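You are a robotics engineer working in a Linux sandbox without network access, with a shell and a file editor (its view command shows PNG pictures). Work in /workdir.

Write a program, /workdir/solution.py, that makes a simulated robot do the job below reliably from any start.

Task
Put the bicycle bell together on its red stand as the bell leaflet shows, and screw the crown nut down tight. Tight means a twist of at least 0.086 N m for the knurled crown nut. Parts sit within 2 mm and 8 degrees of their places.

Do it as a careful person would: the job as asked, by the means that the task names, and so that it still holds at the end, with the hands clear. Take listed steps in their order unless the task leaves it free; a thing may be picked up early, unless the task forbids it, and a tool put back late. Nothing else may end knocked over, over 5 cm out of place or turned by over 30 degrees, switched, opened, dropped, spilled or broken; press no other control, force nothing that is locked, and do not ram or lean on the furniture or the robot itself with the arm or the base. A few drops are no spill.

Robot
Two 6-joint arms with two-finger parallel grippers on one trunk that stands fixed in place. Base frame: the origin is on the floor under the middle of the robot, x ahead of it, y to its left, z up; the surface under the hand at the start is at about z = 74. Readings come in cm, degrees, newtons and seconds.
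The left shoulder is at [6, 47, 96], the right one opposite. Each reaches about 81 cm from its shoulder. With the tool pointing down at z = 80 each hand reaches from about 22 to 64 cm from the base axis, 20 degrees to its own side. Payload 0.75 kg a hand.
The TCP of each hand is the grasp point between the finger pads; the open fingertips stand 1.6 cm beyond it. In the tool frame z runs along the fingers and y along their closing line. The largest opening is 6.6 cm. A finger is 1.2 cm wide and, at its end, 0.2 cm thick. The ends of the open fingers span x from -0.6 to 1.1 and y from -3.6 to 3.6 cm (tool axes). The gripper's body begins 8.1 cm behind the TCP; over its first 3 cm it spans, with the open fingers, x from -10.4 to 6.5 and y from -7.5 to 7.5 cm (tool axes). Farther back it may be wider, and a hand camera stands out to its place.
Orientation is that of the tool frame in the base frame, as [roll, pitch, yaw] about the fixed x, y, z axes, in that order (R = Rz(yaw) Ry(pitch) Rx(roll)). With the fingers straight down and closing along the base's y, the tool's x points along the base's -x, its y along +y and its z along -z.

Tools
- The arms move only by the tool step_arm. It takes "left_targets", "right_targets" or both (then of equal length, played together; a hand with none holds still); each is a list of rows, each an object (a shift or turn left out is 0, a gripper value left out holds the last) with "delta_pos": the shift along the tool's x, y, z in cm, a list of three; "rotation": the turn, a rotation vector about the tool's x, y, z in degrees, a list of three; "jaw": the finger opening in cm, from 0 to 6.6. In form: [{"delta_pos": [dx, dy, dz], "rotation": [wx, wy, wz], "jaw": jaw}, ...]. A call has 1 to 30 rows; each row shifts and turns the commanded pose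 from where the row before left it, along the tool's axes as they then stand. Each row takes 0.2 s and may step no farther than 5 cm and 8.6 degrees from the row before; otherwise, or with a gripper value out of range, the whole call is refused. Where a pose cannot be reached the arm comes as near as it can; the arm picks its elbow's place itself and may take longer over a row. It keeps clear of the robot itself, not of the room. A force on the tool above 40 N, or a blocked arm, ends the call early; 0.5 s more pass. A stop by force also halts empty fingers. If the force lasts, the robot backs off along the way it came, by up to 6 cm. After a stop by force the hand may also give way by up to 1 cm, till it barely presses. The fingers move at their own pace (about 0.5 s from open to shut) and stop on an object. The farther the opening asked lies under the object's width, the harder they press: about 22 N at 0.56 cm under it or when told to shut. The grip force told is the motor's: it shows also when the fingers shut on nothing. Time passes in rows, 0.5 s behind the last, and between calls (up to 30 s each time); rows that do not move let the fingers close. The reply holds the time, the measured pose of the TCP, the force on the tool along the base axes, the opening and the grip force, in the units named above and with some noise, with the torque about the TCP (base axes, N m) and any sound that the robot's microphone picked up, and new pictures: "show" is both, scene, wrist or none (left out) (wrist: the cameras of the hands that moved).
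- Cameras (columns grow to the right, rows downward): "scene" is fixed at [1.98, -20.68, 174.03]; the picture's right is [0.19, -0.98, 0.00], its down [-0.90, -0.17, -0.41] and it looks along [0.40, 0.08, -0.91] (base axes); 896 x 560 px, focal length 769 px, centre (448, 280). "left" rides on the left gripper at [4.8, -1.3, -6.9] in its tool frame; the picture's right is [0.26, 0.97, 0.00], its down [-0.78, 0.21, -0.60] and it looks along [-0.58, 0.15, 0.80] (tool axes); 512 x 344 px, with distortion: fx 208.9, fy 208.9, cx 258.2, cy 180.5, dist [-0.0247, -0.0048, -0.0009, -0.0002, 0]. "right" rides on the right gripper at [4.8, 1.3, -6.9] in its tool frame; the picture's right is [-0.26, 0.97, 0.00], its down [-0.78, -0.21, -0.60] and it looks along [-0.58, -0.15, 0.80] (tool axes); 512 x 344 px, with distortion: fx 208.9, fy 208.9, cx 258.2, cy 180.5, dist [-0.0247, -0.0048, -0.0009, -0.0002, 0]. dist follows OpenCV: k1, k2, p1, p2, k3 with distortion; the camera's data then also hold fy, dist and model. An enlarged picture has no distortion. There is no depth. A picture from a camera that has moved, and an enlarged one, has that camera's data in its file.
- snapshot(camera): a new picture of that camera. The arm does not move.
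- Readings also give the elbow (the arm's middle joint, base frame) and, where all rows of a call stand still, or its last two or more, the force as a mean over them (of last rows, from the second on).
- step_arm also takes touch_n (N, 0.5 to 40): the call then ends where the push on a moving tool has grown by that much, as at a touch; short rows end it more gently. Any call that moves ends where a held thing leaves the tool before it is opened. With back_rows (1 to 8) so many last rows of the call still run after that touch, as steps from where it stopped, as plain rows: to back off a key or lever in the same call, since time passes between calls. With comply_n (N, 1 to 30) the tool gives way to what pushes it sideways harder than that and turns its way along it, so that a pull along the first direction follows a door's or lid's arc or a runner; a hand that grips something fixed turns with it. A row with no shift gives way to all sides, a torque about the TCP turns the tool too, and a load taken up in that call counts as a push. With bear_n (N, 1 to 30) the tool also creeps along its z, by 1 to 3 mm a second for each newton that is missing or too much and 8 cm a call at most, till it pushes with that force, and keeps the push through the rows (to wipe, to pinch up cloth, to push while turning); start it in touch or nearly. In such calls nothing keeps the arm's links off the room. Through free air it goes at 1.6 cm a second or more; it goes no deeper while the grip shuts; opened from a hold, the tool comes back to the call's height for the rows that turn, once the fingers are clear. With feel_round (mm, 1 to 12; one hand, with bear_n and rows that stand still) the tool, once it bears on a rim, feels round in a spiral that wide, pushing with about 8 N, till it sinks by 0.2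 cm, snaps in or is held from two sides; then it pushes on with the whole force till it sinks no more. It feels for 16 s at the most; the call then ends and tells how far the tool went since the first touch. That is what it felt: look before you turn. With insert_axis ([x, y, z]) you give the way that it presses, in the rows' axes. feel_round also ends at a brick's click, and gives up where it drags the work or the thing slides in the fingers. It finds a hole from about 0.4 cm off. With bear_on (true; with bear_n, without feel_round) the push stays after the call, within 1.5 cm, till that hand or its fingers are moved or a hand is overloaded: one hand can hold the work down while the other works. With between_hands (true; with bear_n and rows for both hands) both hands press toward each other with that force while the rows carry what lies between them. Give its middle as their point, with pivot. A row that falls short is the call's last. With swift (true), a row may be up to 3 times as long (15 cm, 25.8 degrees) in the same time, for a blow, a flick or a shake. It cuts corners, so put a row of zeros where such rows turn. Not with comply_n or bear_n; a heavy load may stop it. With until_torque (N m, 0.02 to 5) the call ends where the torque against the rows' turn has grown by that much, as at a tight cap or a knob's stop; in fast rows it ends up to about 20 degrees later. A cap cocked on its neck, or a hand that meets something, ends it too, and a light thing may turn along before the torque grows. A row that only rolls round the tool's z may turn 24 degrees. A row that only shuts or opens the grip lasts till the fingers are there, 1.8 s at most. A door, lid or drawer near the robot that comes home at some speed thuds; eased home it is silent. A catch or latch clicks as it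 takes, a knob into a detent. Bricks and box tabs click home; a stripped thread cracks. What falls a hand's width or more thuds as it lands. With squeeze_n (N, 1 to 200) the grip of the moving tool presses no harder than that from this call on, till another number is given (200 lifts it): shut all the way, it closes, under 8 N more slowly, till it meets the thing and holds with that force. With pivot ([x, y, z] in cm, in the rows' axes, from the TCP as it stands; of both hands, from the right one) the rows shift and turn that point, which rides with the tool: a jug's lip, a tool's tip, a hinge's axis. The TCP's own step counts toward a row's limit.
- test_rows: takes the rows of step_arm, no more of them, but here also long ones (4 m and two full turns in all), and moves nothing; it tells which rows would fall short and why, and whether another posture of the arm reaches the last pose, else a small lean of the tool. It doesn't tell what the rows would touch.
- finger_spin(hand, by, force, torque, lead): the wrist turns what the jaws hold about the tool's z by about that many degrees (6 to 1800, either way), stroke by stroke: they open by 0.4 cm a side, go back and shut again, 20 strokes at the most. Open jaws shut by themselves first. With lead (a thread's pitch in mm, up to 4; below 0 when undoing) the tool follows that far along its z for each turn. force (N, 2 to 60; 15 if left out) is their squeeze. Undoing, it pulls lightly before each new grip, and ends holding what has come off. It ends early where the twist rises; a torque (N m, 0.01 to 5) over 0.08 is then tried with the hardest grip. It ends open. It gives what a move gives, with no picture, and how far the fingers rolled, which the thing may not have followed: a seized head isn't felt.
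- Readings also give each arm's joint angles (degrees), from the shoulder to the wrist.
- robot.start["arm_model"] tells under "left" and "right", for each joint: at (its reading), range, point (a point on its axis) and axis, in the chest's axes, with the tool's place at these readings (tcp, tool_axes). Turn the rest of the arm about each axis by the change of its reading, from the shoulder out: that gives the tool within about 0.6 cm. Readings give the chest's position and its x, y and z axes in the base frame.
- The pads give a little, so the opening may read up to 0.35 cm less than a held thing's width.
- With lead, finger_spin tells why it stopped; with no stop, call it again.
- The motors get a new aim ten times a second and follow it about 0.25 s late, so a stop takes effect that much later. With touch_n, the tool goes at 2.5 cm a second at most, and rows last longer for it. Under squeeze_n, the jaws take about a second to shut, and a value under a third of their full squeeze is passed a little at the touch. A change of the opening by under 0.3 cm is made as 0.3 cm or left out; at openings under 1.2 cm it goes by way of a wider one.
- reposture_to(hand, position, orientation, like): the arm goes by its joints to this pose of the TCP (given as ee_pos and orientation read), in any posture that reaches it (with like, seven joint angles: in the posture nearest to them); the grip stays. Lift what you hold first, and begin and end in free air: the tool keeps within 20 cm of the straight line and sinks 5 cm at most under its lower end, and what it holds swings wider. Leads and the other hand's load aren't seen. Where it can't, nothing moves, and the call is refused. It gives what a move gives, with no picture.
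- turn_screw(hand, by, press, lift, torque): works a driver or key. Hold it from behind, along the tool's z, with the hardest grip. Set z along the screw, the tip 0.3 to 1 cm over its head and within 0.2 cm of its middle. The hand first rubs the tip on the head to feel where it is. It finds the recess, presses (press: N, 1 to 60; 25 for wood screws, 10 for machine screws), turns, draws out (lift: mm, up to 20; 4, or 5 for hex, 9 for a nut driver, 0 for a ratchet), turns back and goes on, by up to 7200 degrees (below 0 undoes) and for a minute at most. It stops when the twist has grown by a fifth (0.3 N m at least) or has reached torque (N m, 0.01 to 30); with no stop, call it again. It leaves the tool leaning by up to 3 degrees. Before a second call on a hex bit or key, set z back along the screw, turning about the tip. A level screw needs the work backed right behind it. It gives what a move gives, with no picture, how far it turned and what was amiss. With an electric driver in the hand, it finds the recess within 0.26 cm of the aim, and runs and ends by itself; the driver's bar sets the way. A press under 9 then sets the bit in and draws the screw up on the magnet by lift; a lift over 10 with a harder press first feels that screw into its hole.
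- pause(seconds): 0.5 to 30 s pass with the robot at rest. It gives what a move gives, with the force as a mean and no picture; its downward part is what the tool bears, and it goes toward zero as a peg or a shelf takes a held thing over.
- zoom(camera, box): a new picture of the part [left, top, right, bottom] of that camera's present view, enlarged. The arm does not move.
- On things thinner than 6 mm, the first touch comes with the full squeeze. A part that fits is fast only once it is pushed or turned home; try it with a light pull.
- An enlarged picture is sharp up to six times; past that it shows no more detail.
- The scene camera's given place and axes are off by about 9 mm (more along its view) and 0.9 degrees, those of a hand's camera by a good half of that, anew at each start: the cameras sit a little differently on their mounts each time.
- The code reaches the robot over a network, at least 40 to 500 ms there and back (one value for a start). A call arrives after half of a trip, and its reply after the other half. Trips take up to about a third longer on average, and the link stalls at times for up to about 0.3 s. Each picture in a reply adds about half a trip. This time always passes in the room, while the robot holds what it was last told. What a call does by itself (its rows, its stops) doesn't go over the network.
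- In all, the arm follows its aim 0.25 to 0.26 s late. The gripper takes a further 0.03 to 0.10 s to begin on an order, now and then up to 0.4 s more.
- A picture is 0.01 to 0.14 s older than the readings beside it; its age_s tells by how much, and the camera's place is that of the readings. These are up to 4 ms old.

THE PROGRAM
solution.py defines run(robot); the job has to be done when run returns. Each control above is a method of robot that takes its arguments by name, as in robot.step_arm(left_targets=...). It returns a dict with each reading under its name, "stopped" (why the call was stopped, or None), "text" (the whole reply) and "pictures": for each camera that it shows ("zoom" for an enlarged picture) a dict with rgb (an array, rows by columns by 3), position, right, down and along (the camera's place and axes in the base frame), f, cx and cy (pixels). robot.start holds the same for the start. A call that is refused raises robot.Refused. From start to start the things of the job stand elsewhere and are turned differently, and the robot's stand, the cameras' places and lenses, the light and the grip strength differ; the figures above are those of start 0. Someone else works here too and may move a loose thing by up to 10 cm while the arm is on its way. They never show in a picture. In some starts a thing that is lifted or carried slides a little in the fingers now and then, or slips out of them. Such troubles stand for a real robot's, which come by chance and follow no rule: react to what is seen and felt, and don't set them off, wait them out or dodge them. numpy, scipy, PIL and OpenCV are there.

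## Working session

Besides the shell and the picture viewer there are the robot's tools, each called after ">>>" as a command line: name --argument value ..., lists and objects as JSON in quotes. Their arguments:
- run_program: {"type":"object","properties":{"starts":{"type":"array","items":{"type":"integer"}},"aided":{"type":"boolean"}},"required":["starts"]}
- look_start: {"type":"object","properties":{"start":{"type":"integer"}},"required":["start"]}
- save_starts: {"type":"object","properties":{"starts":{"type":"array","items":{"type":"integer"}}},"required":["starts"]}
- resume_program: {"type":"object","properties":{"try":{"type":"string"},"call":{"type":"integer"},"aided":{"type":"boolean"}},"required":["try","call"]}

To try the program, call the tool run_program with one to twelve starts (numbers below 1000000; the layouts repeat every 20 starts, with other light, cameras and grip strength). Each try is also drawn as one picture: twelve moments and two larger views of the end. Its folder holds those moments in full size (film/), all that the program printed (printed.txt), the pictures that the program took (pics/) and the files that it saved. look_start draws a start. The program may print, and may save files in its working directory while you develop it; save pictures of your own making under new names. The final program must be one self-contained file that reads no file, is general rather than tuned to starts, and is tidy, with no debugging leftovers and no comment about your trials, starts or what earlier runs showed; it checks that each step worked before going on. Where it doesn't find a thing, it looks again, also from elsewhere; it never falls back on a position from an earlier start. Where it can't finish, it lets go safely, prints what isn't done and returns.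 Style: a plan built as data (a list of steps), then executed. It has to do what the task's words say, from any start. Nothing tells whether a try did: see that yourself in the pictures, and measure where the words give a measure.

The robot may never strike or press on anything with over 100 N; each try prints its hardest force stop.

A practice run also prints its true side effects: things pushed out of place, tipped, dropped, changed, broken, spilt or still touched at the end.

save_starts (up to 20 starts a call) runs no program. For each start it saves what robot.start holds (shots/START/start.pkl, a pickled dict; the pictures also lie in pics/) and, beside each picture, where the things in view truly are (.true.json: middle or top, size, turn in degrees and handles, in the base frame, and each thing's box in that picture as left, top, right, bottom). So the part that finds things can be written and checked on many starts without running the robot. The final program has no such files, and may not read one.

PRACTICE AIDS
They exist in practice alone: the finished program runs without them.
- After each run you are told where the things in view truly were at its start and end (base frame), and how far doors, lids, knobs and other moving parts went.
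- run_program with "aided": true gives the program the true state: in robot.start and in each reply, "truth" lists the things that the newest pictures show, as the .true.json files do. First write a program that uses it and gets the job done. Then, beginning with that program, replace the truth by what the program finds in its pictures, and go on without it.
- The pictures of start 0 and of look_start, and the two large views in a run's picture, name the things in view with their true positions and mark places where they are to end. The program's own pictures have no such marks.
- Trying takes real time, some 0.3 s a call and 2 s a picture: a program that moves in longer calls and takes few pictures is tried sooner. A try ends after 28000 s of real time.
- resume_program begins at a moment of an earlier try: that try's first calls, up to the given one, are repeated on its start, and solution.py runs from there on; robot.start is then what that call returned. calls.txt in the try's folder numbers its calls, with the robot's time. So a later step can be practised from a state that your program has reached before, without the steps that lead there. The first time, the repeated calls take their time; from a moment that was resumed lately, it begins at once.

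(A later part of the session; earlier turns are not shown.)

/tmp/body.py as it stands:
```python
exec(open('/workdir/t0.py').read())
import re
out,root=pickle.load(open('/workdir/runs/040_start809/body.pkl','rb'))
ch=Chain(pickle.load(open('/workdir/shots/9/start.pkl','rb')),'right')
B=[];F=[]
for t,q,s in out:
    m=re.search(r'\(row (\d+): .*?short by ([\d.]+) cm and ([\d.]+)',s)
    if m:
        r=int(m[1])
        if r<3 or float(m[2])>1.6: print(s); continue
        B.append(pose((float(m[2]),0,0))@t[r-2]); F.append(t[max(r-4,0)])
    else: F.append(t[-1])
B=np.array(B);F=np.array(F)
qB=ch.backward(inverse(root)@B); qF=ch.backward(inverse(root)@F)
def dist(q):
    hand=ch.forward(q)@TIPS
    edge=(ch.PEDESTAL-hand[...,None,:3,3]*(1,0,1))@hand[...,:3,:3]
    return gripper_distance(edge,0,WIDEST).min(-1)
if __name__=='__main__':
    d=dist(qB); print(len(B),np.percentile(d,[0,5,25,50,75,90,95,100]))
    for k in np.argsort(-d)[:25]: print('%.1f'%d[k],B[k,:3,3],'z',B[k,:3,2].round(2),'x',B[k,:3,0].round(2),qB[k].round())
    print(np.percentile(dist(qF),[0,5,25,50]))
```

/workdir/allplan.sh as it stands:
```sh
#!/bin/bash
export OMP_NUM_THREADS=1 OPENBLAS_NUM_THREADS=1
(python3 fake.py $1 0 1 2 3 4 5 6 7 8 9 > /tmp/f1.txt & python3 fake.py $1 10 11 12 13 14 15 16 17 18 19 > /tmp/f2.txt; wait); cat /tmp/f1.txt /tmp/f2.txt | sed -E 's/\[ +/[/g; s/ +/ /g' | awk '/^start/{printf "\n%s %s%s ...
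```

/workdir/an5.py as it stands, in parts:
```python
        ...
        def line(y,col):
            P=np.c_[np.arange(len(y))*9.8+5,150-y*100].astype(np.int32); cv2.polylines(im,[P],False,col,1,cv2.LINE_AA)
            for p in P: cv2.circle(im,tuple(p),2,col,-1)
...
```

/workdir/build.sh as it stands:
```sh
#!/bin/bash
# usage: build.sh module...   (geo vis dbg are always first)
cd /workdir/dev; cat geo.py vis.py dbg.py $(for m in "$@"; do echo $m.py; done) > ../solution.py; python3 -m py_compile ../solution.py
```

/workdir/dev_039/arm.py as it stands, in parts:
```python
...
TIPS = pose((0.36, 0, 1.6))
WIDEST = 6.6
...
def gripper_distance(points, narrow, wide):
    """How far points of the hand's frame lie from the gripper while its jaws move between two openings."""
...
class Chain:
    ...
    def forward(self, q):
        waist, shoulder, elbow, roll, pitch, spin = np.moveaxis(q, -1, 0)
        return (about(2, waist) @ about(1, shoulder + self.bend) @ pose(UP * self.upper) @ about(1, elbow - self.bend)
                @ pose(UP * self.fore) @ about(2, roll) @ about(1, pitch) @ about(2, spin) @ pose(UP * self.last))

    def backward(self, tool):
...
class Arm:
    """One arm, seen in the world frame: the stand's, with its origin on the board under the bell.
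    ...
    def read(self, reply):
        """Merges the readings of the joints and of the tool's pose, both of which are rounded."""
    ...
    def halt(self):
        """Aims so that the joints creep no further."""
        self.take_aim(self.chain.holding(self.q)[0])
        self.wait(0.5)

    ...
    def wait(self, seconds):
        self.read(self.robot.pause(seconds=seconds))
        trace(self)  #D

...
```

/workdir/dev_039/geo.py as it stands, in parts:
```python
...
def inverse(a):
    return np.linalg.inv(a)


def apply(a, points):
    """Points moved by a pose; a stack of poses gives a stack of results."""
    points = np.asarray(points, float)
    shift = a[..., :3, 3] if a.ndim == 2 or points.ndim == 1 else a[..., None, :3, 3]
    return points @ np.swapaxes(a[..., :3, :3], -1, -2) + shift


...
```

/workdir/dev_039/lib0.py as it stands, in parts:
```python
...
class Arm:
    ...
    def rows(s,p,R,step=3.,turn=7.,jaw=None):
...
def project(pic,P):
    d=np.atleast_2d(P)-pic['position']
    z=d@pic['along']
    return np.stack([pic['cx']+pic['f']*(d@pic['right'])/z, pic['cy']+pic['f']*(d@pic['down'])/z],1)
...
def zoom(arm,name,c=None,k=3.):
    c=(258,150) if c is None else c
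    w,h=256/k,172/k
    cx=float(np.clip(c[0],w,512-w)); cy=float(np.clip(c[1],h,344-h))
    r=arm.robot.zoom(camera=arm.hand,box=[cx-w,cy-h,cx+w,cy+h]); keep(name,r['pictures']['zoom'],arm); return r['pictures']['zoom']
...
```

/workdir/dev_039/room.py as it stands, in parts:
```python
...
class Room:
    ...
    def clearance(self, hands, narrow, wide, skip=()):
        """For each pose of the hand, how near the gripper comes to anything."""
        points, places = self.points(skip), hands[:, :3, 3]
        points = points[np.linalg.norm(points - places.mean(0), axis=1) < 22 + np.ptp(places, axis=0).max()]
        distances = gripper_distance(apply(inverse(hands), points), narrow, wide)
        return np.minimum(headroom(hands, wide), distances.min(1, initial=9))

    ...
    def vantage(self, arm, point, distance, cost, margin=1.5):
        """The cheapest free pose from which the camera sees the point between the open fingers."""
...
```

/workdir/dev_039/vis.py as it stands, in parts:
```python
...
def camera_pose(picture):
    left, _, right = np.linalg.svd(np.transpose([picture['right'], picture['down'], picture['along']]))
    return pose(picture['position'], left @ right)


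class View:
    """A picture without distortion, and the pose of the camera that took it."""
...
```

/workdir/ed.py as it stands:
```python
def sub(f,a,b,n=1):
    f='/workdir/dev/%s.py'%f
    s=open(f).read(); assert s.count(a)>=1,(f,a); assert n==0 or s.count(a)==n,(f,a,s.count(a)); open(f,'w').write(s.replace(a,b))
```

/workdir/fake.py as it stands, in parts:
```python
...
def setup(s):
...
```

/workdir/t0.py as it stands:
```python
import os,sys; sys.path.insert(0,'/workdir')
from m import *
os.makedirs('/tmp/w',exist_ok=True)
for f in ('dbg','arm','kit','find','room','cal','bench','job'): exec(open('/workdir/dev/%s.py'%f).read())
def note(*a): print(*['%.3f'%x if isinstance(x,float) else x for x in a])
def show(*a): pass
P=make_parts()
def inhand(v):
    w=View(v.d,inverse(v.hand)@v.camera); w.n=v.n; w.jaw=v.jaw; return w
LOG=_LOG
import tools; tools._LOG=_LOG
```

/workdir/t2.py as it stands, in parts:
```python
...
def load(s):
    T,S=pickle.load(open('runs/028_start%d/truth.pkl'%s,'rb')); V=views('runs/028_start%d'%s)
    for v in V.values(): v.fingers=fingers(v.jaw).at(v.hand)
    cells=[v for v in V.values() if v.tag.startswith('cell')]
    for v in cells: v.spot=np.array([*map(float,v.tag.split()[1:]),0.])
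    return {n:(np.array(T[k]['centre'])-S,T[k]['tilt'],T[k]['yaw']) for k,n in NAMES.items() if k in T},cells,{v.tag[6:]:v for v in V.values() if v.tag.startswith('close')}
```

```bash
cd /workdir && export OMP_NUM_THREADS=1 OPENBLAS_NUM_THREADS=1 && cat > /tmp/body3.py <<'E'
__name__='x'
exec(open('/tmp/body.py').read())
import json,glob
st=pickle.load(open('/workdir/shots/9/start.pkl','rb'))
class R: start=st
arm=Arm(R,'right')
S8=np.array([[0.1,-3.8,-7.6,4.9],[-0.4,-1.2,-16.5,5.6],[-0.1,3.6,-4.,3.9],[-8.8,0.1,-11.4,3.8],[0,4.3,-8.6,4.7],[0.3,3.4,0.5,2.1],[5.5,1.2,-8.2,2.],[0.1,-3.4,-0.7,2.7]])
def m8(T):
    c=apply(T,S8[:,:3]); dx,dz=c[...,0]-16.71,c[...,2]-82.91
    d=(np.hypot(np.maximum(dx,0),np.maximum(dz,0))+np.minimum(np.maximum(dx,dz),0)-S8[:,3]); return d.min(-1),d.argmin(-1)
for f in sorted(glob.glob('/workdir/runs/039_start809/pics/*zoom.json')):
    d=json.load(open(f)); T=camera_pose(d)@inverse(arm.given_mount)
    q=ch.backward(inverse(root)@T); a,b=dist(q),m8(T)
    if min(a,b[0])<1.5 or T[2,3]<79: print(f[-13:-10],T[:3,3].round(1),'z',T[:3,2].round(2),'x',T[:3,0].round(2),'mine %.1f spheres %.1f (%d)'%(a,*b))
E
python3 /tmp/body3.py
```

```text
249 [25.9 -7.6 81.3] z [ 0.19 -0.1  -0.98] x [-0.52 -0.85 -0.01] mine 1.3 spheres 1.8 (2)
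262 [41.6 17.  77.5] z [-0.42 -0.27 -0.87] x [-0.44 -0.77  0.46] mine 6.6 spheres 19.8 (5)
274 [41.1 17.3 78.7] z [-0.43 -0.26 -0.86] x [-0.45 -0.77  0.46] mine 6.4 spheres 19.2 (5)
349 [27.2 -7.1 81.2] z [ 0.47  0.11 -0.87] x [0.17 0.96 0.21] mine 0.0 spheres 0.0 (0)
379 [26.8 -7.3 81.4] z [ 0.47  0.11 -0.87] x [0.17 0.96 0.22] mine 0.4 spheres -0.2 (0)
388 [24.7 -6.2 81. ] z [ 0.27  0.11 -0.96] x [0.73 0.63 0.28] mine 0.6 spheres 1.3 (0)
392 [24.9 -6.  81.1] z [ 0.29  0.12 -0.95] x [0.7  0.65 0.29] mine 0.5 spheres 1.2 (0)
396 [ 19.7 -18.5  81.9] z [-0.07  0.2  -0.98] x [ 1.    0.08 -0.05] mine 0.9 spheres 0.1 (2)
400 [ 19.5 -18.3  81.8] z [-0.08  0.17 -0.98] x [ 1.    0.03 -0.08] mine 0.5 spheres -0.1 (2)
406 [ 18.7 -18.5  83. ] z [-0.12  0.17 -0.98] x [ 0.94 -0.28 -0.17] mine -0.7 spheres -0.9 (5)
421 [ 19.5 -18.   82.3] z [-0.07  0.2  -0.98] x [ 1.    0.08 -0.05] mine 0.8 spheres 0.1 (7)
425 [ 19.3 -17.8  82.2] z [-0.08  0.18 -0.98] x [ 1.    0.04 -0.07] mine 0.5 spheres 0.0 (2)
430 [ 18.6 -18.8  83.1] z [-0.08  0.12 -0.99] x [ 0.99  0.09 -0.07] mine 0.1 spheres -0.5 (7)
437 [ 19.  -18.1  83. ] z [ 0.02  0.04 -1.  ] x [0.97 0.25 0.03] mine -0.3 spheres -1.0 (7)
479 [ 18.5 -18.1  85.3] z [ 0.06 -0.02 -1.  ] x [0.95 0.31 0.05] mine -0.0 spheres 0.4 (7)
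483 [ 18.5 -18.1  85.3] z [ 0.07 -0.03 -1.  ] x [0.95 0.3  0.05] mine -0.0 spheres 0.4 (7)
491 [ 18.1 -18.2  85.1] z [-0.04  0.07 -1.  ] x [ 0.97  0.22 -0.02] mine 0.1 spheres 0.6 (7)
495 [ 17.9 -18.2  85.1] z [-0.03  0.05 -1.  ] x [ 0.98  0.19 -0.02] mine -0.0 spheres 0.4 (7)
504 [ 17.1 -17.1  85.7] z [ 0.03 -0.14 -0.99] x [ 0.97  0.25 -0.01] mine 0.2 spheres 0.2 (7)
508 [ 17.  -17.1  85.7] z [ 0.04 -0.15 -0.99] x [ 0.97  0.24 -0.  ] mine 0.2 spheres 0.3 (7)
527 [26.8 -7.3 81.3] z [ 0.47  0.11 -0.87] x [0.17 0.96 0.22] mine 0.3 spheres -0.2 (0)
536 [ 21.8 -19.2  81.9] z [-0.04  0.01 -1.  ] x [ 0.91 -0.41 -0.05] mine 0.9 spheres 0.9 (2)
541 [ 21.6 -18.5  81.9] z [-0.07 -0.03 -1.  ] x [ 0.69 -0.72 -0.03] mine -0.0 spheres 0.2 (2)
545 [ 21.6 -18.4  82. ] z [-0.07 -0.03 -1.  ] x [ 0.69 -0.72 -0.03] mine -0.0 spheres 0.2 (2)
549 [ 21.5 -18.2  82.1] z [-0.07 -0.03 -1.  ] x [ 0.67 -0.74 -0.03] mine -0.1 spheres 0.3 (2)
553 [ 21.6 -18.2  82.1] z [-0.07 -0.03 -1.  ] x [ 0.67 -0.74 -0.02] mine -0.0 spheres 0.3 (2)
557 [ 21.6 -18.2  82.1] z [-0.07 -0.03 -1.  ] x [ 0.67 -0.74 -0.02] mine -0.0 spheres 0.3 (2)
760 [27.3 -7.2 81.3] z [ 0.47  0.11 -0.87] x [0.17 0.96 0.22] mine 0.1 spheres 0.1 (0)
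764 [ 30.3 -10.4  81.2] z [ 0.13  0.36 -0.93] x [ 0.98 -0.16  0.07] mine 0.9 spheres 5.1 (3)
793 [26.9 -7.3 81.4] z [ 0.48  0.11 -0.87] x [0.17 0.96 0.21] mine 0.4 spheres -0.1 (0)
797 [ 29.8 -10.5  81.3] z [ 0.13  0.36 -0.92] x [ 0.98 -0.17  0.08] mine 1.0 spheres 4.9 (3)
801 [ 19.6 -18.7  82. ] z [-0.07  0.2  -0.98] x [ 1.    0.08 -0.05] mine 0.8 spheres 0.1 (2)
805 [ 19.4 -18.5  81.9] z [-0.07  0.17 -0.98] x [ 1.    0.03 -0.07] mine 0.5 spheres -0.1 (2)
809 [ 19.2 -18.9  81.3] z [-0.14  0.15 -0.98] x [ 0.99 -0.02 -0.14] mine 0.1 spheres -0.6 (2)
814 [ 19.  -17.4  78.6] z [-0.53  0.27 -0.8 ] x [ 0.75 -0.28 -0.59] mine 0.0 spheres -1.1 (5)
869 [ 18.  -18.8  85.2] z [-0.33  0.05 -0.94] x [ 0.94 -0.06 -0.33] mine -0.1 spheres -0.1 (5)
873 [ 18.  -18.8  85.2] z [-0.33  0.05 -0.94] x [ 0.94 -0.06 -0.33] mine -0.1 spheres -0.1 (5)
878 [ 16.5 -19.6  85.6] z [-0.28 -0.11 -0.95] x [ 0.96  0.04 -0.29] mine 0.5 spheres 0.3 (7)
891 [ 20.8 -14.1  82.8] z [ 0.6  -0.3  -0.74] x [-0.08  0.9  -0.43] mine -1.4 spheres -1.7 (7)
906 [ 16.6 -13.9  86.5] z [ 0.62 -0.32 -0.72] x [ 0.16  0.95 -0.28] mine 0.9 spheres -0.8 (7)
916 [ 23.7 -22.8  84.7] z [ 0.62  0.19 -0.77] x [ 0.69 -0.6   0.41] mine 0.2 spheres 0.4 (2)
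935 [22.3 -7.3 83.8] z [ 0.35 -0.24 -0.91] x [ 0.33 -0.88  0.36] mine -0.2 spheres -0.1 (2)
943 [23.3 -8.6 81.5] z [ 0.46 -0.38 -0.8 ] x [ 0.86 -0.01  0.5 ] mine -0.1 spheres -0.4 (3)
947 [23.3 -8.9 82.7] z [ 0.56 -0.3  -0.77] x [ 0.79 -0.1   0.61] mine 0.7 spheres -0.5 (3)
951 [ 21.5 -10.8  83.2] z [ 0.6  -0.27 -0.75] x [ 0.76 -0.12  0.64] mine 0.8 spheres -0.6 (3)
```

```bash
cd /workdir && python3 - <<'E'
import cv2,numpy as np,glob
ids=[349,354,379,388,392,396,400,406,421,425,430,437,479,483,504,527,536,541,760,764,801,805,809,814]
fs=sorted(glob.glob('runs/039_start809/pics/*zoom.png')); have={int(f[-12:-9]):f for f in fs}
print([k for k in have if 330<k<420])
ims=[]
for i in ids:
    k=min(have,key=lambda h:abs(h-i)); im=cv2.resize(cv2.imread(have[k]),(330,222)); cv2.putText(im,str(k),(4,18),0,.6,(0,255,255),2); ims.append(im)
cv2.imwrite('pics/a.png',np.vstack([np.hstack(ims[r*4:r*4+4]) for r in range(6)]))
E
```

```text
[331, 332, 336, 349, 353, 358, 359, 360, 364, 365, 369, 370, 371, 375, 379, 384, 388, 392, 396, 400, 406]
```

View /workdir/pics/a.png

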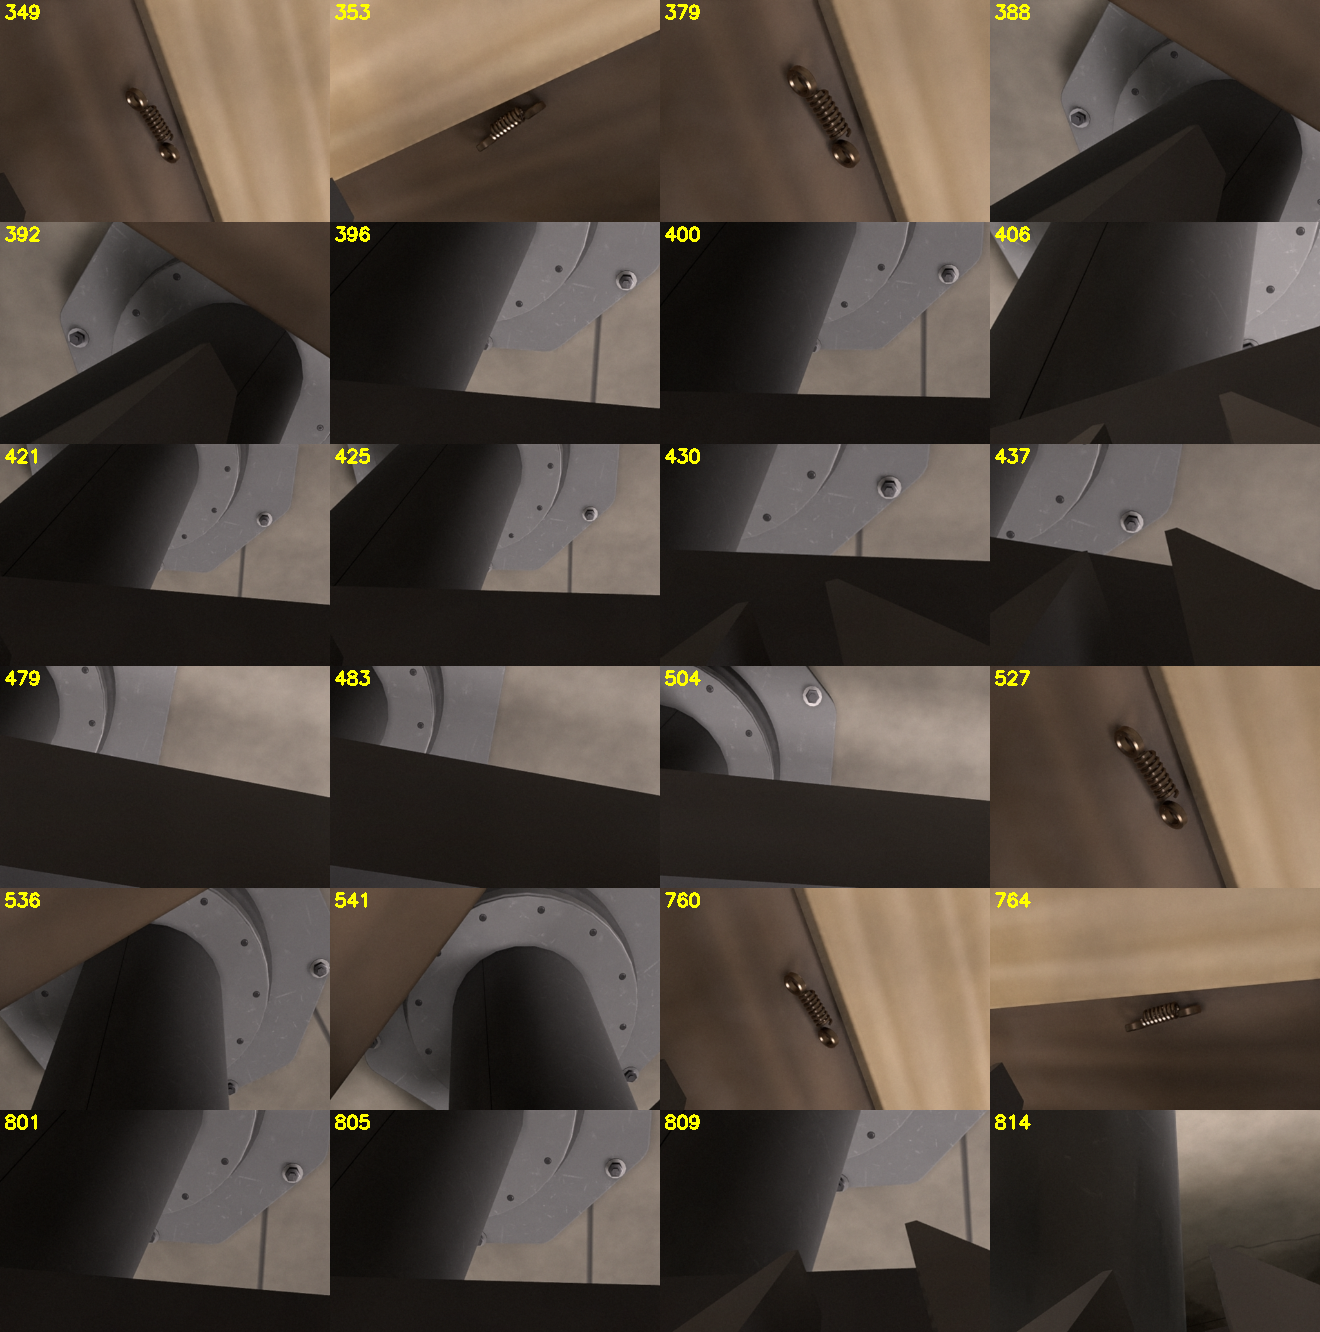

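```bash
cd /workdir && export OMP_NUM_THREADS=1 OPENBLAS_NUM_THREADS=1 && cat > /tmp/edge.py <<'E'
exec(open('/workdir/t0.py').read())
import json,glob
ims=[]
for s in (9,5,14,17):
    st=pickle.load(open('/workdir/shots/%d/start.pkl'%s,'rb')); p=st['pictures']['scene']; v=View(p,camera_pose(p))
    T=json.load(open(glob.glob('/workdir/shots/%d/pics/*scene*.true.json'%s)[0])); T=T if isinstance(T,list) else T['things']
    S=[np.array(t['centre']) for t in T if t['name']=='bell stand'][0]*(1,1,0)+(0,0,74)
    xs,ys=np.meshgrid(np.arange(35,-32,-.2),np.arange(60,-60,-.2),indexing='ij')
    uv=v.project(np.stack([xs,ys,0*xs],-1)+S)[0].astype(np.float32)
    im=cv2.remap(p['rgb'][:,:,::-1].copy(),uv,None,cv2.INTER_LINEAR)
    for x in (-14,-22,12): cv2.line(im,(0,int((35-x)*5)),(600,int((35-x)*5)),(0,255,0),1)
    for y in (-26,26,40): cv2.line(im,(int((60-y)*5),0),(int((60-y)*5),400),(0,255,0),1)
    ims.append(im)
cv2.imwrite('/workdir/pics/a.png',np.vstack([np.hstack(ims[:2]),np.hstack(ims[2:])]))
E
python3 /tmp/edge.py
```

```text
(no output)
```

View /workdir/pics/a.png

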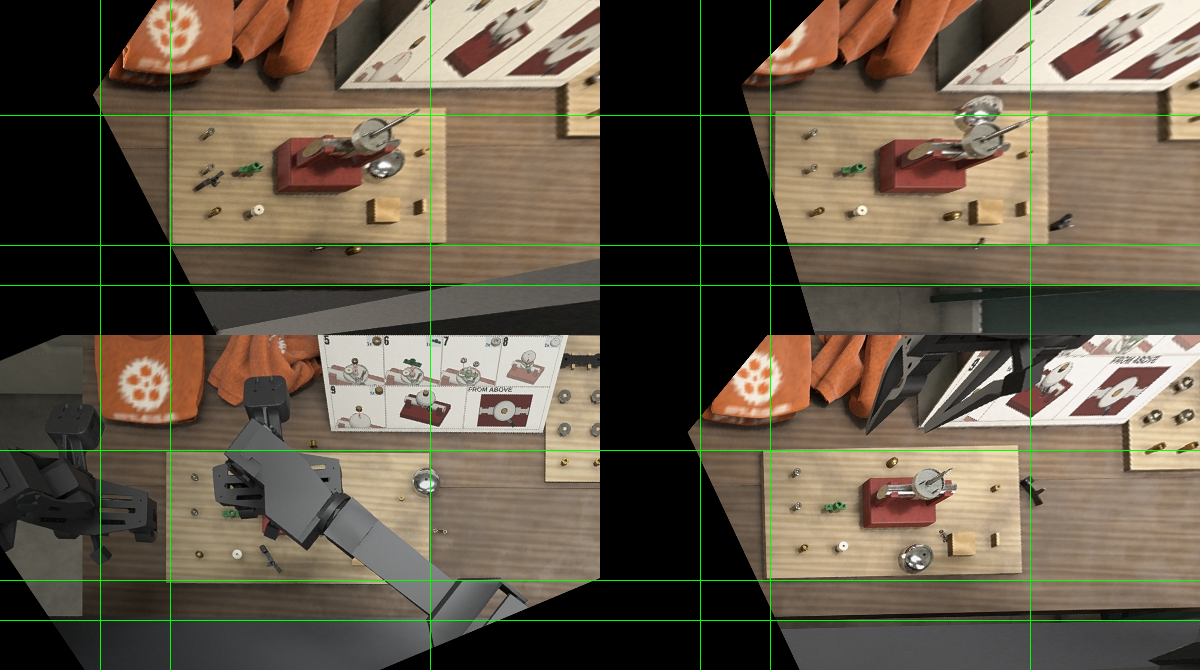

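```bash
cd /workdir && export OMP_NUM_THREADS=1 OPENBLAS_NUM_THREADS=1 && cat > /tmp/body4.py <<'E'
__name__='x'
exec(open('/tmp/body.py').read())
keep=B[:,1,3]>-30; q=qB[keep]; qf=qF[F[:,1,3]>-30]
def d2(q,r,z0):
    hand=ch.forward(q)@TIPS
    edge=(ch.PEDESTAL-hand[...,None,:3,3]*(1,0,1))@hand[...,:3,:3]
    wrist=np.linalg.norm(edge-(0,0,z0),axis=-1)-r
    return np.minimum(gripper_distance(edge,0,WIDEST),wrist).min(-1)
for r,z0 in ((0,-18),(5,-18),(5.6,-18),(6,-18),(6,-16),(6.5,-16),(6,-20),(7,-15)):
    d=d2(q,r,z0); print(r,z0,np.percentile(d,[0,5,25,50,75,90,95,99,100]).round(2),(d>.2).mean().round(2),(d>.8).mean().round(3))
d=d2(q,6,-18)
for k in np.argsort(-d)[:12]: print('%.1f'%d[k],B[keep][k,:3,3],'z',B[keep][k,:3,2].round(2),'x',B[keep][k,:3,0].round(2),q[k].round())
E
python3 /tmp/body4.py
```

```text
0 -18 [-6.69 -3.42 -1.35 -0.14  0.26  0.5   0.88  1.76  2.21] 0.31 0.054
5 -18 [-6.69 -3.42 -1.35 -0.14  0.26  0.5   0.88  1.76  2.21] 0.31 0.054
5.6 -18 [-6.69 -3.42 -1.35 -0.14  0.26  0.5   0.88  1.76  2.21] 0.31 0.054
6 -18 [-6.69 -3.42 -1.35 -0.14  0.26  0.5   0.88  1.76  2.21] 0.31 0.054
6 -16 [-6.69 -3.42 -1.35 -0.14  0.26  0.5   0.88  1.76  2.21] 0.31 0.054
6.5 -16 [-6.69 -3.42 -1.35 -0.14  0.26  0.5   0.88  1.76  2.21] 0.31 0.054
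6 -20 [-6.69 -3.42 -1.35 -0.14  0.26  0.5   0.88  1.76  2.21] 0.31 0.054
7 -15 [-6.69 -3.42 -1.35 -0.14  0.26  0.5   0.88  1.76  2.21] 0.31 0.054
2.2 [ 19.8   -25.981  77.   ] z [-0.72 -0.1  -0.69] x [ 0.68 -0.35 -0.65] [  39.   35.  117.   23.   72. -139.]
2.2 [ 21.    -27.585  76.   ] z [-0.72 -0.29 -0.63] x [-0.4  -0.56  0.72] [ 40.  41. 110.  15.  79. -13.]
1.9 [ 20.7   -24.775  79.   ] z [-0.74 -0.07 -0.67] x [-0.6  -0.39  0.7 ] [ 39.  34. 114.  25.  77.  -1.]
1.8 [ 21.2   -26.535  79.   ] z [-0.7   0.26 -0.67] x [-0.56  0.39  0.73] [ 28.  29. 125.  37.  67.  31.]
1.8 [ 20.6   -23.374  77.   ] z [-0.63  0.29 -0.72] x [-0.66  0.29  0.69] [ 33.  30. 126.  43.  59.  23.]
1.8 [ 19.8   -21.659  76.   ] z [-0.67  0.05 -0.74] x [ 0.67 -0.4  -0.62] [  42.   35.  116.   32.   65. -137.]
1.8 [ 19.5   -18.916  75.5  ] z [-0.65 -0.01 -0.76] x [ 0.71 -0.37 -0.6 ] [  47.   37.  111.   31.   66. -133.]
1.7 [ 19.1   -24.233  79.   ] z [-0.59 -0.13 -0.8 ] x [ 0.81 -0.1  -0.58] [  46.   27.  119.   21.   67. -145.]
1.7 [ 21.3   -29.229  76.   ] z [-0.64  0.4  -0.66] x [-0.38  0.58  0.72] [ 19.  33. 131.  43.  60.  31.]
1.6 [ 20.1   -27.754  79.   ] z [-0.51  0.15 -0.85] x [-0.85  0.08  0.53] [ 34.  19. 134.  31.  54.  16.]
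1.4 [ 21.1   -29.139  79.   ] z [-0.56 -0.1  -0.82] x [-0.72 -0.44  0.54] [ 37.  24. 125.  17.  64.  -3.]
1.4 [ 21.1   -27.252  77.   ] z [-0.59  0.47 -0.65] x [-0.51  0.4   0.76] [ 21.  31. 133.  50.  59.  16.]
```

```bash
cd /workdir && export OMP_NUM_THREADS=1 OPENBLAS_NUM_THREADS=1 && python3 - <<'E'
from ed import sub
sub('arm', '''    def allows(self, q):
        """Whether the joints are within their ranges and the gripper is clear of the pedestal."""
        hand = self.forward(q) @ TIPS
        edge = (self.PEDESTAL - hand[..., None, :3, 3] * (1, 0, 1)) @ hand[..., :3, :3]
        return np.all((q > self.LOW) & (q < self.HIGH), axis=-1) & (gripper_distance(edge, 0, WIDEST).min(-1) > 0.2)
''', '''    def leeway(self, q):
        """How far the gripper stays from the pedestal."""
        hand = self.forward(q) @ TIPS
        edge = (self.PEDESTAL - hand[..., None, :3, 3] * (1, 0, 1)) @ hand[..., :3, :3]
        return gripper_distance(edge, 0, WIDEST).min(-1)

    def allows(self, q, margin=0.5):
        return np.all((q > self.LOW) & (q < self.HIGH), axis=-1) & (self.leeway(q) > margin)
''')
sub('arm', '''                reason = self.reply['stopped']
                self.halt()''', '''                reason, self.aim = self.reply['stopped'], self.q
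                self.halt()''')
sub('arm', '''            reply = self.robot.step_arm(**{f'{self.hand}_targets': self.rows(np.linspace(self.aim, aim, 4)[1:])})
        self.read(reply)
        self.aim = aim
''', '''            aims = np.linspace(self.aim, aim, min(int(np.abs(aim - self.aim).max() / 2) + 4, 31))[1:]
            reply = self.robot.step_arm(**{f'{self.hand}_targets': self.rows(aims)})
        self.read(reply)
        self.aim = self.q if reply['stopped'] else aim
''')
sub('room', "allowed = arm.chain.allows(joints)", "allowed = arm.chain.allows(joints, 1.5)")
sub('room', '''            room = self.clearance(hands, min(jaw, arm.jaw), max(jaw, arm.jaw))
''', '''            room = np.minimum(self.clearance(hands, min(jaw, arm.jaw), max(jaw, arm.jaw)), arm.chain.leeway(path))
''')
sub('job', '''        arm.wait(1.0)
        if arm.load and arm.jaw''', '''        arm.halt()
        arm.wait(0.5)
        if arm.load and arm.jaw''')
sub('bench', '''def cells(xs, ys):
    """The spots of a grid that lie on the board or the open table."""
    spots = [(x, y, 0.0) for y in ys for x in xs if -28 < x < (18 if -5 < y < 16 else 14) and abs(y) < 45]
    spots = np.array(spots).reshape(-1, 3)
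''', '''def on_table(x, y):
    """Whether a spot lies on the table, short of the things that stand behind the board."""
    return -21.7 < x < (21 if -5 < y < 16 else 16) and abs(y) < 45


def cells(xs, ys):
    """The spots of a grid that lie on the board or the open table."""
    spots = np.array([(x, y, 0.0) for y in ys for x in xs if on_table(x, y)]).reshape(-1, 3)
''')
sub('bench', '''            leads.append((merits[0], np.r_[middle[:2], spot[2] + sink]))
''', '''            if on_table(*middle[:2]):
                leads.append((merits[0], np.r_[middle[:2], spot[2] + sink]))
''')
sub('bench', "cells((-24, -16, -8, 0, 8, 13, 17), range(-44, 37, 8))", "cells((-18, -10, -2, 6, 12, 17), range(-44, 37, 8))")
E
./build.sh arm kit find room cal bench job && cat > /tmp/lw.py <<'E'
import sys; sys.argv=['x']
exec(open('/workdir/fake.py').read().split("if __name__")[0])
for s in (9,14,7):
    job,S=setup(s)
    a=job.arms['right']; q=np.array([3.0*a.side,-20,112,0,88,0]); print(S,a.chain.leeway(q),apply(a.chain.root@a.chain.forward(q),(0,0,0)))
    for p in ((-15,-3,-.6),(-15,12,-.6),(-15,-15,-.6),(-18,0,-.9)):
        print(p,[job.room.vantage(a,np.array(p),d,lambda s,q:-s[:,2]) is not None for a in job.arms.values() for d in (16,27)])
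E
python3 /tmp/lw.py; ./allplan.sh all
```

```text
[44.  -4.  74.9] 20.00472867727712 [ 31.274 -48.325 105.205]
(-15, -3, -0.6) [True, True, True, True]
(-15, 12, -0.6) [True, True, True, True]
(-15, -15, -0.6) [True, True, True, True]
(-18, 0, -0.9) [True, True, True, True]
[39.  -9.  74.9] 19.997211547863426 [ 31.283 -48.325 105.197]
(-15, -3, -0.6) [True, True, True, True]
(-15, 12, -0.6) [True, True, True, True]
(-15, -15, -0.6) [True, True, True, True]
(-18, 0, -0.9) [True, True, True, True]
[39.   6.  74.9] 20.00920224132778 [ 31.285 -48.325 105.209]
(-15, -3, -0.6) [True, True, True, True]
(-15, 12, -0.6) [True, True, True, True]
(-15, -15, -0.6) [True, True, True, True]
(-18, 0, -0.9) [True, True, True, True]

0 [44.-4.]: lev 1.8r e70; spr 4.1r e60; gea 1.5l e57; pin 2.3l e51; rot 1.1l e56; fir 1.9l e57; sec 3.0l e53; dom 9.9l e57; nut 1.1l e58;
1 [44.1.]: lev 3.7r e48; spr REST 0.8l e61; spr 4.5l e47; gea 1.3l e67; pin 1.7l e61; rot 0.9l e67; fir 1.7l e66; sec 2.1l e56; dom 1.8r e59; nut 1.3r e59;
2 [44.-4.]: lev 1.7r e63; spr 4.1r e60; gea 1.5l e57; pin 2.4l e51; rot 1.2l e56; fir 1.9l e57; sec 2.9l e53; dom 1.7r e74; nut 1.2l e58;
3 [39.6.]: lev 1.0l e62; spr 5.4l e47; gea 1.4l e91; pin 1.7l e87; rot 1.1l e78; fir 1.8l e90; sec 1.9l e83; dom 1.8r e61; nut 1.4l e81;
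4 [44.-4.]: lev 8.7r e65; spr 4.8r e80; gea 1.5l e57; pin 2.3l e51; rot 1.1l e56; fir 1.9l e57; sec 2.9l e53; dom 1.8r e74; nut 1.1l e58;
5 [49.1.]: lev REST 1.7r e67; lev 5.1r e90; spr 4.2r e65; gea 1.5l e56; pin 2.4l e51; rot 1.1l e56; fir 2.0l e56; sec 3.0l e52; dom 2.1r e63; nut 1.1l e59;
6 [49.6.]: lev 2.8r e70; spr 3.4l e56; gea 1.4l e65; pin 1.8l e59; rot 1.0l e66; fir 1.7l e64; sec 2.2l e55; dom 3.4r e53; nut 2.4r e54;
7 [39.6.]: lev 1.2r e82; spr 9.6r e65; gea 1.3l e91; pin 1.7l e87; rot 1.1l e78; fir 1.7l e90; sec 1.9l e83; dom 1.9r e61; nut 1.4r e62;
8 [44.6.]: lev 1.9r e73; spr 4.2r e58; gea 1.4l e79; pin 1.8l e75; rot 1.1l e80; fir 1.7l e78; sec 1.9l e71; dom 1.5l e87; nut 1.7r e59;
9 [44.-4.]: lev 2.0l e69; spr REST 14.6r e77; spr REST 9.6r e74; spr 4.1r e60; gea 1.5l e57; pin 2.4l e51; rot 1.2l e56; fir 1.9l e57; sec 3.0l e53; dom 1.7r e74; nut 2.7r e55;
10 [44.-4.]: lev 4.9r e70; spr 4.2r e60; gea 1.5l e57; pin 2.3l e51; rot 1.1l e56; fir 1.9l e57; sec 2.9l e53; dom 1.8r e74; nut 1.3r e74;
11 [44.-4.]: lev 2.1l e69; spr 3.9r e80; gea 1.5l e57; pin 2.4l e51; rot 1.2l e56; fir 1.9l e57; sec 3.0l e53; dom 1.7r e74; nut 1.2l e58;
12 [44.6.]: lev REST 0.9r e64; lev 2.9l e55; spr 4.3r e58; gea 1.4l e79; pin 1.8l e75; rot 1.1l e80; fir 1.7l e78; sec 1.9l e71; dom 1.5l e79; nut 1.7r e59;
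13 [39.1.]: lev 2.2r e59; spr 4.9r e72; gea 1.4l e79; pin 1.7l e74; rot 1.1l e75; fir 1.7l e79; sec 1.9l e70; dom 1.7r e71; nut 1.2r e68;
14 [39.-9.]: lev 2.1r e93; spr 3.7r e75; gea 1.6l e62; pin 2.2r e56; rot 1.5l e56; fir 2.0l e62; sec 3.3l e49; dom 1.7r e97; nut REST 7.9r e61; nut 1.3r e96;
15 [44.-4.]: lev 2.4l e68; spr 4.1r e60; gea 1.5l e57; pin 2.3l e51; rot 1.1l e56; fir 1.9l e57; sec 3.0l e53; dom 2.3l e66; nut 1.3r e74;
16 [49.1.]: lev 4.4r e90; spr 6.3r e63; gea 1.5l e56; pin 2.4l e51; rot 1.1l e56; fir 2.0l e56; sec 3.0l e52; dom 1.6l e62; nut 1.6r e60;
17 [44.11.]: lev REST 5.7r e56; lev 2.3r e55; spr 9.3l e50; gea 1.4l e89; pin 1.8l e85; rot 1.1l e60; fir 1.7l e88; sec 1.9l e83; dom 1.5l e90; nut 1.0l e89;
18 [39.-9.]: lev 2.1r e93; spr 3.9r e75; gea 1.6l e62; pin 2.3r e56; rot 1.5l e56; fir 2.0l e62; sec 3.3l e49; dom 1.8r e97;
19 [44.-4.]: lev 2.1r e66; spr 8.7r e46; gea 1.5l e57; pin 2.3l e51; rot 1.1l e56; fir 1.9l e57; sec 2.9l e53; dom 1.7r e74; nut 1.3r e74;
```

>>> run_program --starts '[809,829,814]' --aided true

```text
start 809: the program ran to its end; ended at 3695 s after 2387 calls; force stops 0; side effects: none; picture: runs/041_start809/film.png
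truly, at the start (base frame, cm): thumb lever middle [41.9, 15.3, 75.6], turned 164.0 degrees; return spring middle [29.2, -6.6, 74.3], turned 100.0 degrees; white gear middle [35.5, 7.5, 75.9], turned -90.0 degrees; brass pinion middle [35.5, 15.0, 76.0], turned -90.0 degrees; green rotor middle [43.5, 8.5, 76.2], turned -90.0 degrees; striker ring middle [43.8, 16.0, 75.9], turned -90.0 degrees; striker ring middle [50.6, 16.0, 75.9], turned -90.0 degrees; chrome dome middle [44.3, -16.4, 76.0], turned -107.0 degrees; knurled crown nut middle [28.8, -13.2, 74.6], turned 167.0 degrees; bell stand middle [44.0, -4.0, 79.7], turned -90.0 degrees; bell board middle [43.0, -4.0, 75.1], turned -90.0 degrees; folded orange t-shirt middle [72.5, 24.2, 77.1], turned -89.0 degrees; folded orange t-shirt middle [73.0, 24.8, 75.0], turned -91.0 degrees
truly, at the end (base frame, cm): thumb lever middle [41.4, -5.4, 81.8], turned -92.0 degrees; return spring middle [43.8, -5.8, 81.6], turned -179.0 degrees; white gear middle [43.8, -2.6, 81.5], turned -58.0 degrees; brass pinion middle [43.9, -4.1, 81.7], turned -11.0 degrees; green rotor middle [43.9, -4.1, 82.5], turned -89.0 degrees; striker ring middle [44.0, -2.6, 82.5], turned -48.0 degrees; striker ring middle [44.0, -5.5, 82.5], turned 159.0 degrees; chrome dome middle [43.9, -4.1, 82.7], turned 102.0 degrees; knurled crown nut middle [43.9, -4.1, 84.4], turned -7.0 degrees; cage nut middle [54.0, -56.5, 76.1], turned -90.0 degrees; cage nut middle [54.0, -63.0, 76.1], turned -90.0 degrees; dust shield middle [60.5, -56.5, 75.9], turned -90.0 degrees; worn pulley middle [55.0, -70.5, 76.1], turned -90.0 degrees; dust shield middle [60.5, -63.0, 75.9], turned -90.0 degrees
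Setback (fit the spring): the spring has moved
Setback (fit the spring): there is no way to move the spring
Setback (fit the spring): the spring was not found
Setback (fit the spring): the spring was not found
Setback (fit the spring): the fingers missed the spring
Setback (fit the spring): the spring has moved
Setback (fit the spring): there is no way to move the spring
Setback (fit the spring): the spring has moved
Setback (fit the spring): the spring has moved
The bell is put together and its nut is tight.

start 829: the program ran to its end; ended at 2726 s after 1431 calls; force stops 0; side effects: none; picture: runs/041_start829/film.png
truly, at the start (base frame, cm): thumb lever middle [41.9, 15.3, 75.6], turned 164.0 degrees; return spring middle [29.2, -6.6, 74.3], turned 100.0 degrees; white gear middle [35.5, 7.5, 75.9], turned -90.0 degrees; brass pinion middle [35.5, 15.0, 76.0], turned -90.0 degrees; green rotor middle [43.5, 8.5, 76.2], turned -90.0 degrees; striker ring middle [43.8, 16.0, 75.9], turned -90.0 degrees; striker ring middle [50.6, 16.0, 75.9], turned -90.0 degrees; chrome dome middle [44.3, -16.4, 76.0], turned -107.0 degrees; knurled crown nut middle [28.8, -13.2, 74.6], turned 167.0 degrees; bell stand middle [44.0, -4.0, 79.7], turned -90.0 degrees; bell board middle [43.0, -4.0, 75.1], turned -90.0 degrees; folded orange t-shirt middle [72.5, 24.2, 77.1], turned -89.0 degrees; bell leaflet middle [70.0, -31.5, 87.3], turned -90.0 degrees
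truly, at the end (base frame, cm): thumb lever middle [41.5, -5.3, 81.8], turned -91.0 degrees; return spring middle [43.9, -5.7, 81.7], turned -180.0 degrees; white gear middle [41.3, -4.2, 77.3], turned -5.0 degrees; brass pinion middle [35.5, 15.0, 76.0], turned -90.0 degrees; green rotor middle [43.5, 8.5, 76.2], turned -90.0 degrees; striker ring middle [43.8, 16.0, 75.9], turned -90.0 degrees; striker ring middle [50.6, 16.0, 75.9], turned -90.0 degrees; chrome dome middle [49.7, -17.7, 76.0], turned -107.0 degrees; knurled crown nut middle [28.8, -13.2, 74.6], turned 167.0 degrees; cage nut middle [54.0, -56.5, 76.1], turned -90.0 degrees; cage nut middle [54.0, -63.0, 76.1], turned -90.0 degrees; dust shield middle [60.5, -56.5, 75.9], turned -90.0 degrees; worn pulley middle [55.0, -70.5, 76.1], turned -90.0 degrees; dust shield middle [60.5, -63.0, 75.9], turned -90.0 degrees
Setback (fit the spring): there is no way to move the spring
Setback (fit the spring): the spring is not where it was expected
Setback (fit the gear): stopped in row 14 (right hand): the held thing left the tool; the commanded pose
Setback (fit the gear): stopped in row 30 (right hand): the held thing left the tool; the commanded pose
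Setback (fit the gear): there is no way to move the gear
Setback (fit the gear): there is no way to move the gear
Setback (fit the gear): there is no way to move the gear
Setback (fit the gear): there is no way to move the gear
Setback (fit the gear): there is no way to move the gear
Setback (fit the gear): there is no way to move the gear
Setback (fit the gear): there is no way to move the gear
Setback (fit the gear): there is no way to move the gear
Setback (fit the gear): there is no way to move the gear
Setback (fit the gear): there is no way to move the gear
Setback (fit the gear): there is no way to move the gear
Setback (fit the gear): there is no way to move the gear
Setback (fit the gear): there is no way to move the gear
Setback (fit the gear): there is no way to move the gear
Setback (fit the gear): there is no way to move the gear
Setback (fit the gear): there is no way to move the gear
Setback (fit the gear): there is no way to move the gear
Setback (fit the gear): there is no way to move the gear
Not done: fit the gear, fit the pinion, check the lever again, fit the rotor, fit the first ring, check the rotor, fit the second ring, check the rotor again, check the lever once more, fit the dome, start the nut, screw the nut down tight

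start 814: the program ran to its end; ended at 3654 s after 2018 calls; force stops 0; side effects: none; picture: runs/041_start814/film.png
truly, at the start (base frame, cm): thumb lever middle [29.9, -3.8, 75.6], turned 77.0 degrees; return spring middle [35.7, -37.2, 74.3], turned -97.0 degrees; white gear middle [30.5, 2.5, 75.9], turned -90.0 degrees; brass pinion middle [30.5, 10.0, 76.0], turned -90.0 degrees; green rotor middle [38.5, 3.5, 76.2], turned -90.0 degrees; striker ring middle [38.8, 11.0, 75.9], turned -90.0 degrees; striker ring middle [45.6, 11.0, 75.9], turned -90.0 degrees; chrome dome middle [45.0, -34.3, 76.0], turned -135.0 degrees; knurled crown nut middle [52.7, -12.0, 74.8], turned -85.0 degrees; bell stand middle [39.0, -9.0, 79.7], turned -90.0 degrees; bell board middle [38.0, -9.0, 75.1], turned -90.0 degrees; bell leaflet middle [65.0, -36.5, 87.3], turned -90.0 degrees; orange t-shirt middle [68.7, -3.5, 76.6], its own corners (two of the hem, then the upper outer ends) [[66.4, 2.0, 74.6], [71.1, -0.5, 74.2], [65.3, -4.4, 74.1], [83.3, -3.3, 74.7]], the middle of its top edge [72.5, -7.4, 74.2], 20% lying open
truly, at the end (base frame, cm): thumb lever middle [36.3, -10.4, 81.8], turned -93.0 degrees; chrome dome middle [38.9, -9.0, 82.7], turned 59.0 degrees; knurled crown nut middle [38.9, -9.1, 84.4], turned 68.0 degrees; cage nut middle [49.0, -61.5, 76.1], turned -90.0 degrees; cage nut middle [49.0, -68.0, 76.1], turned -90.0 degrees; dust shield middle [55.5, -61.5, 75.9], turned -90.0 degrees; bell leaflet middle [65.0, -36.5, 87.3], turned -90.0 degrees; dust shield middle [55.5, -68.0, 75.9], turned -90.0 degrees; worn pulley middle [50.0, -75.5, 76.1], turned -90.0 degrees; dust shield middle [62.0, -61.5, 75.9],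 turned -90.0 degrees
Setback (fit the gear): stopped in row 11 (right hand): the held thing left the tool; the commanded pose
Setback (start the nut): stopped in row 30 (left hand): the held thing left the tool; the commanded pose 
The bell is put together and its nut is tight.
```

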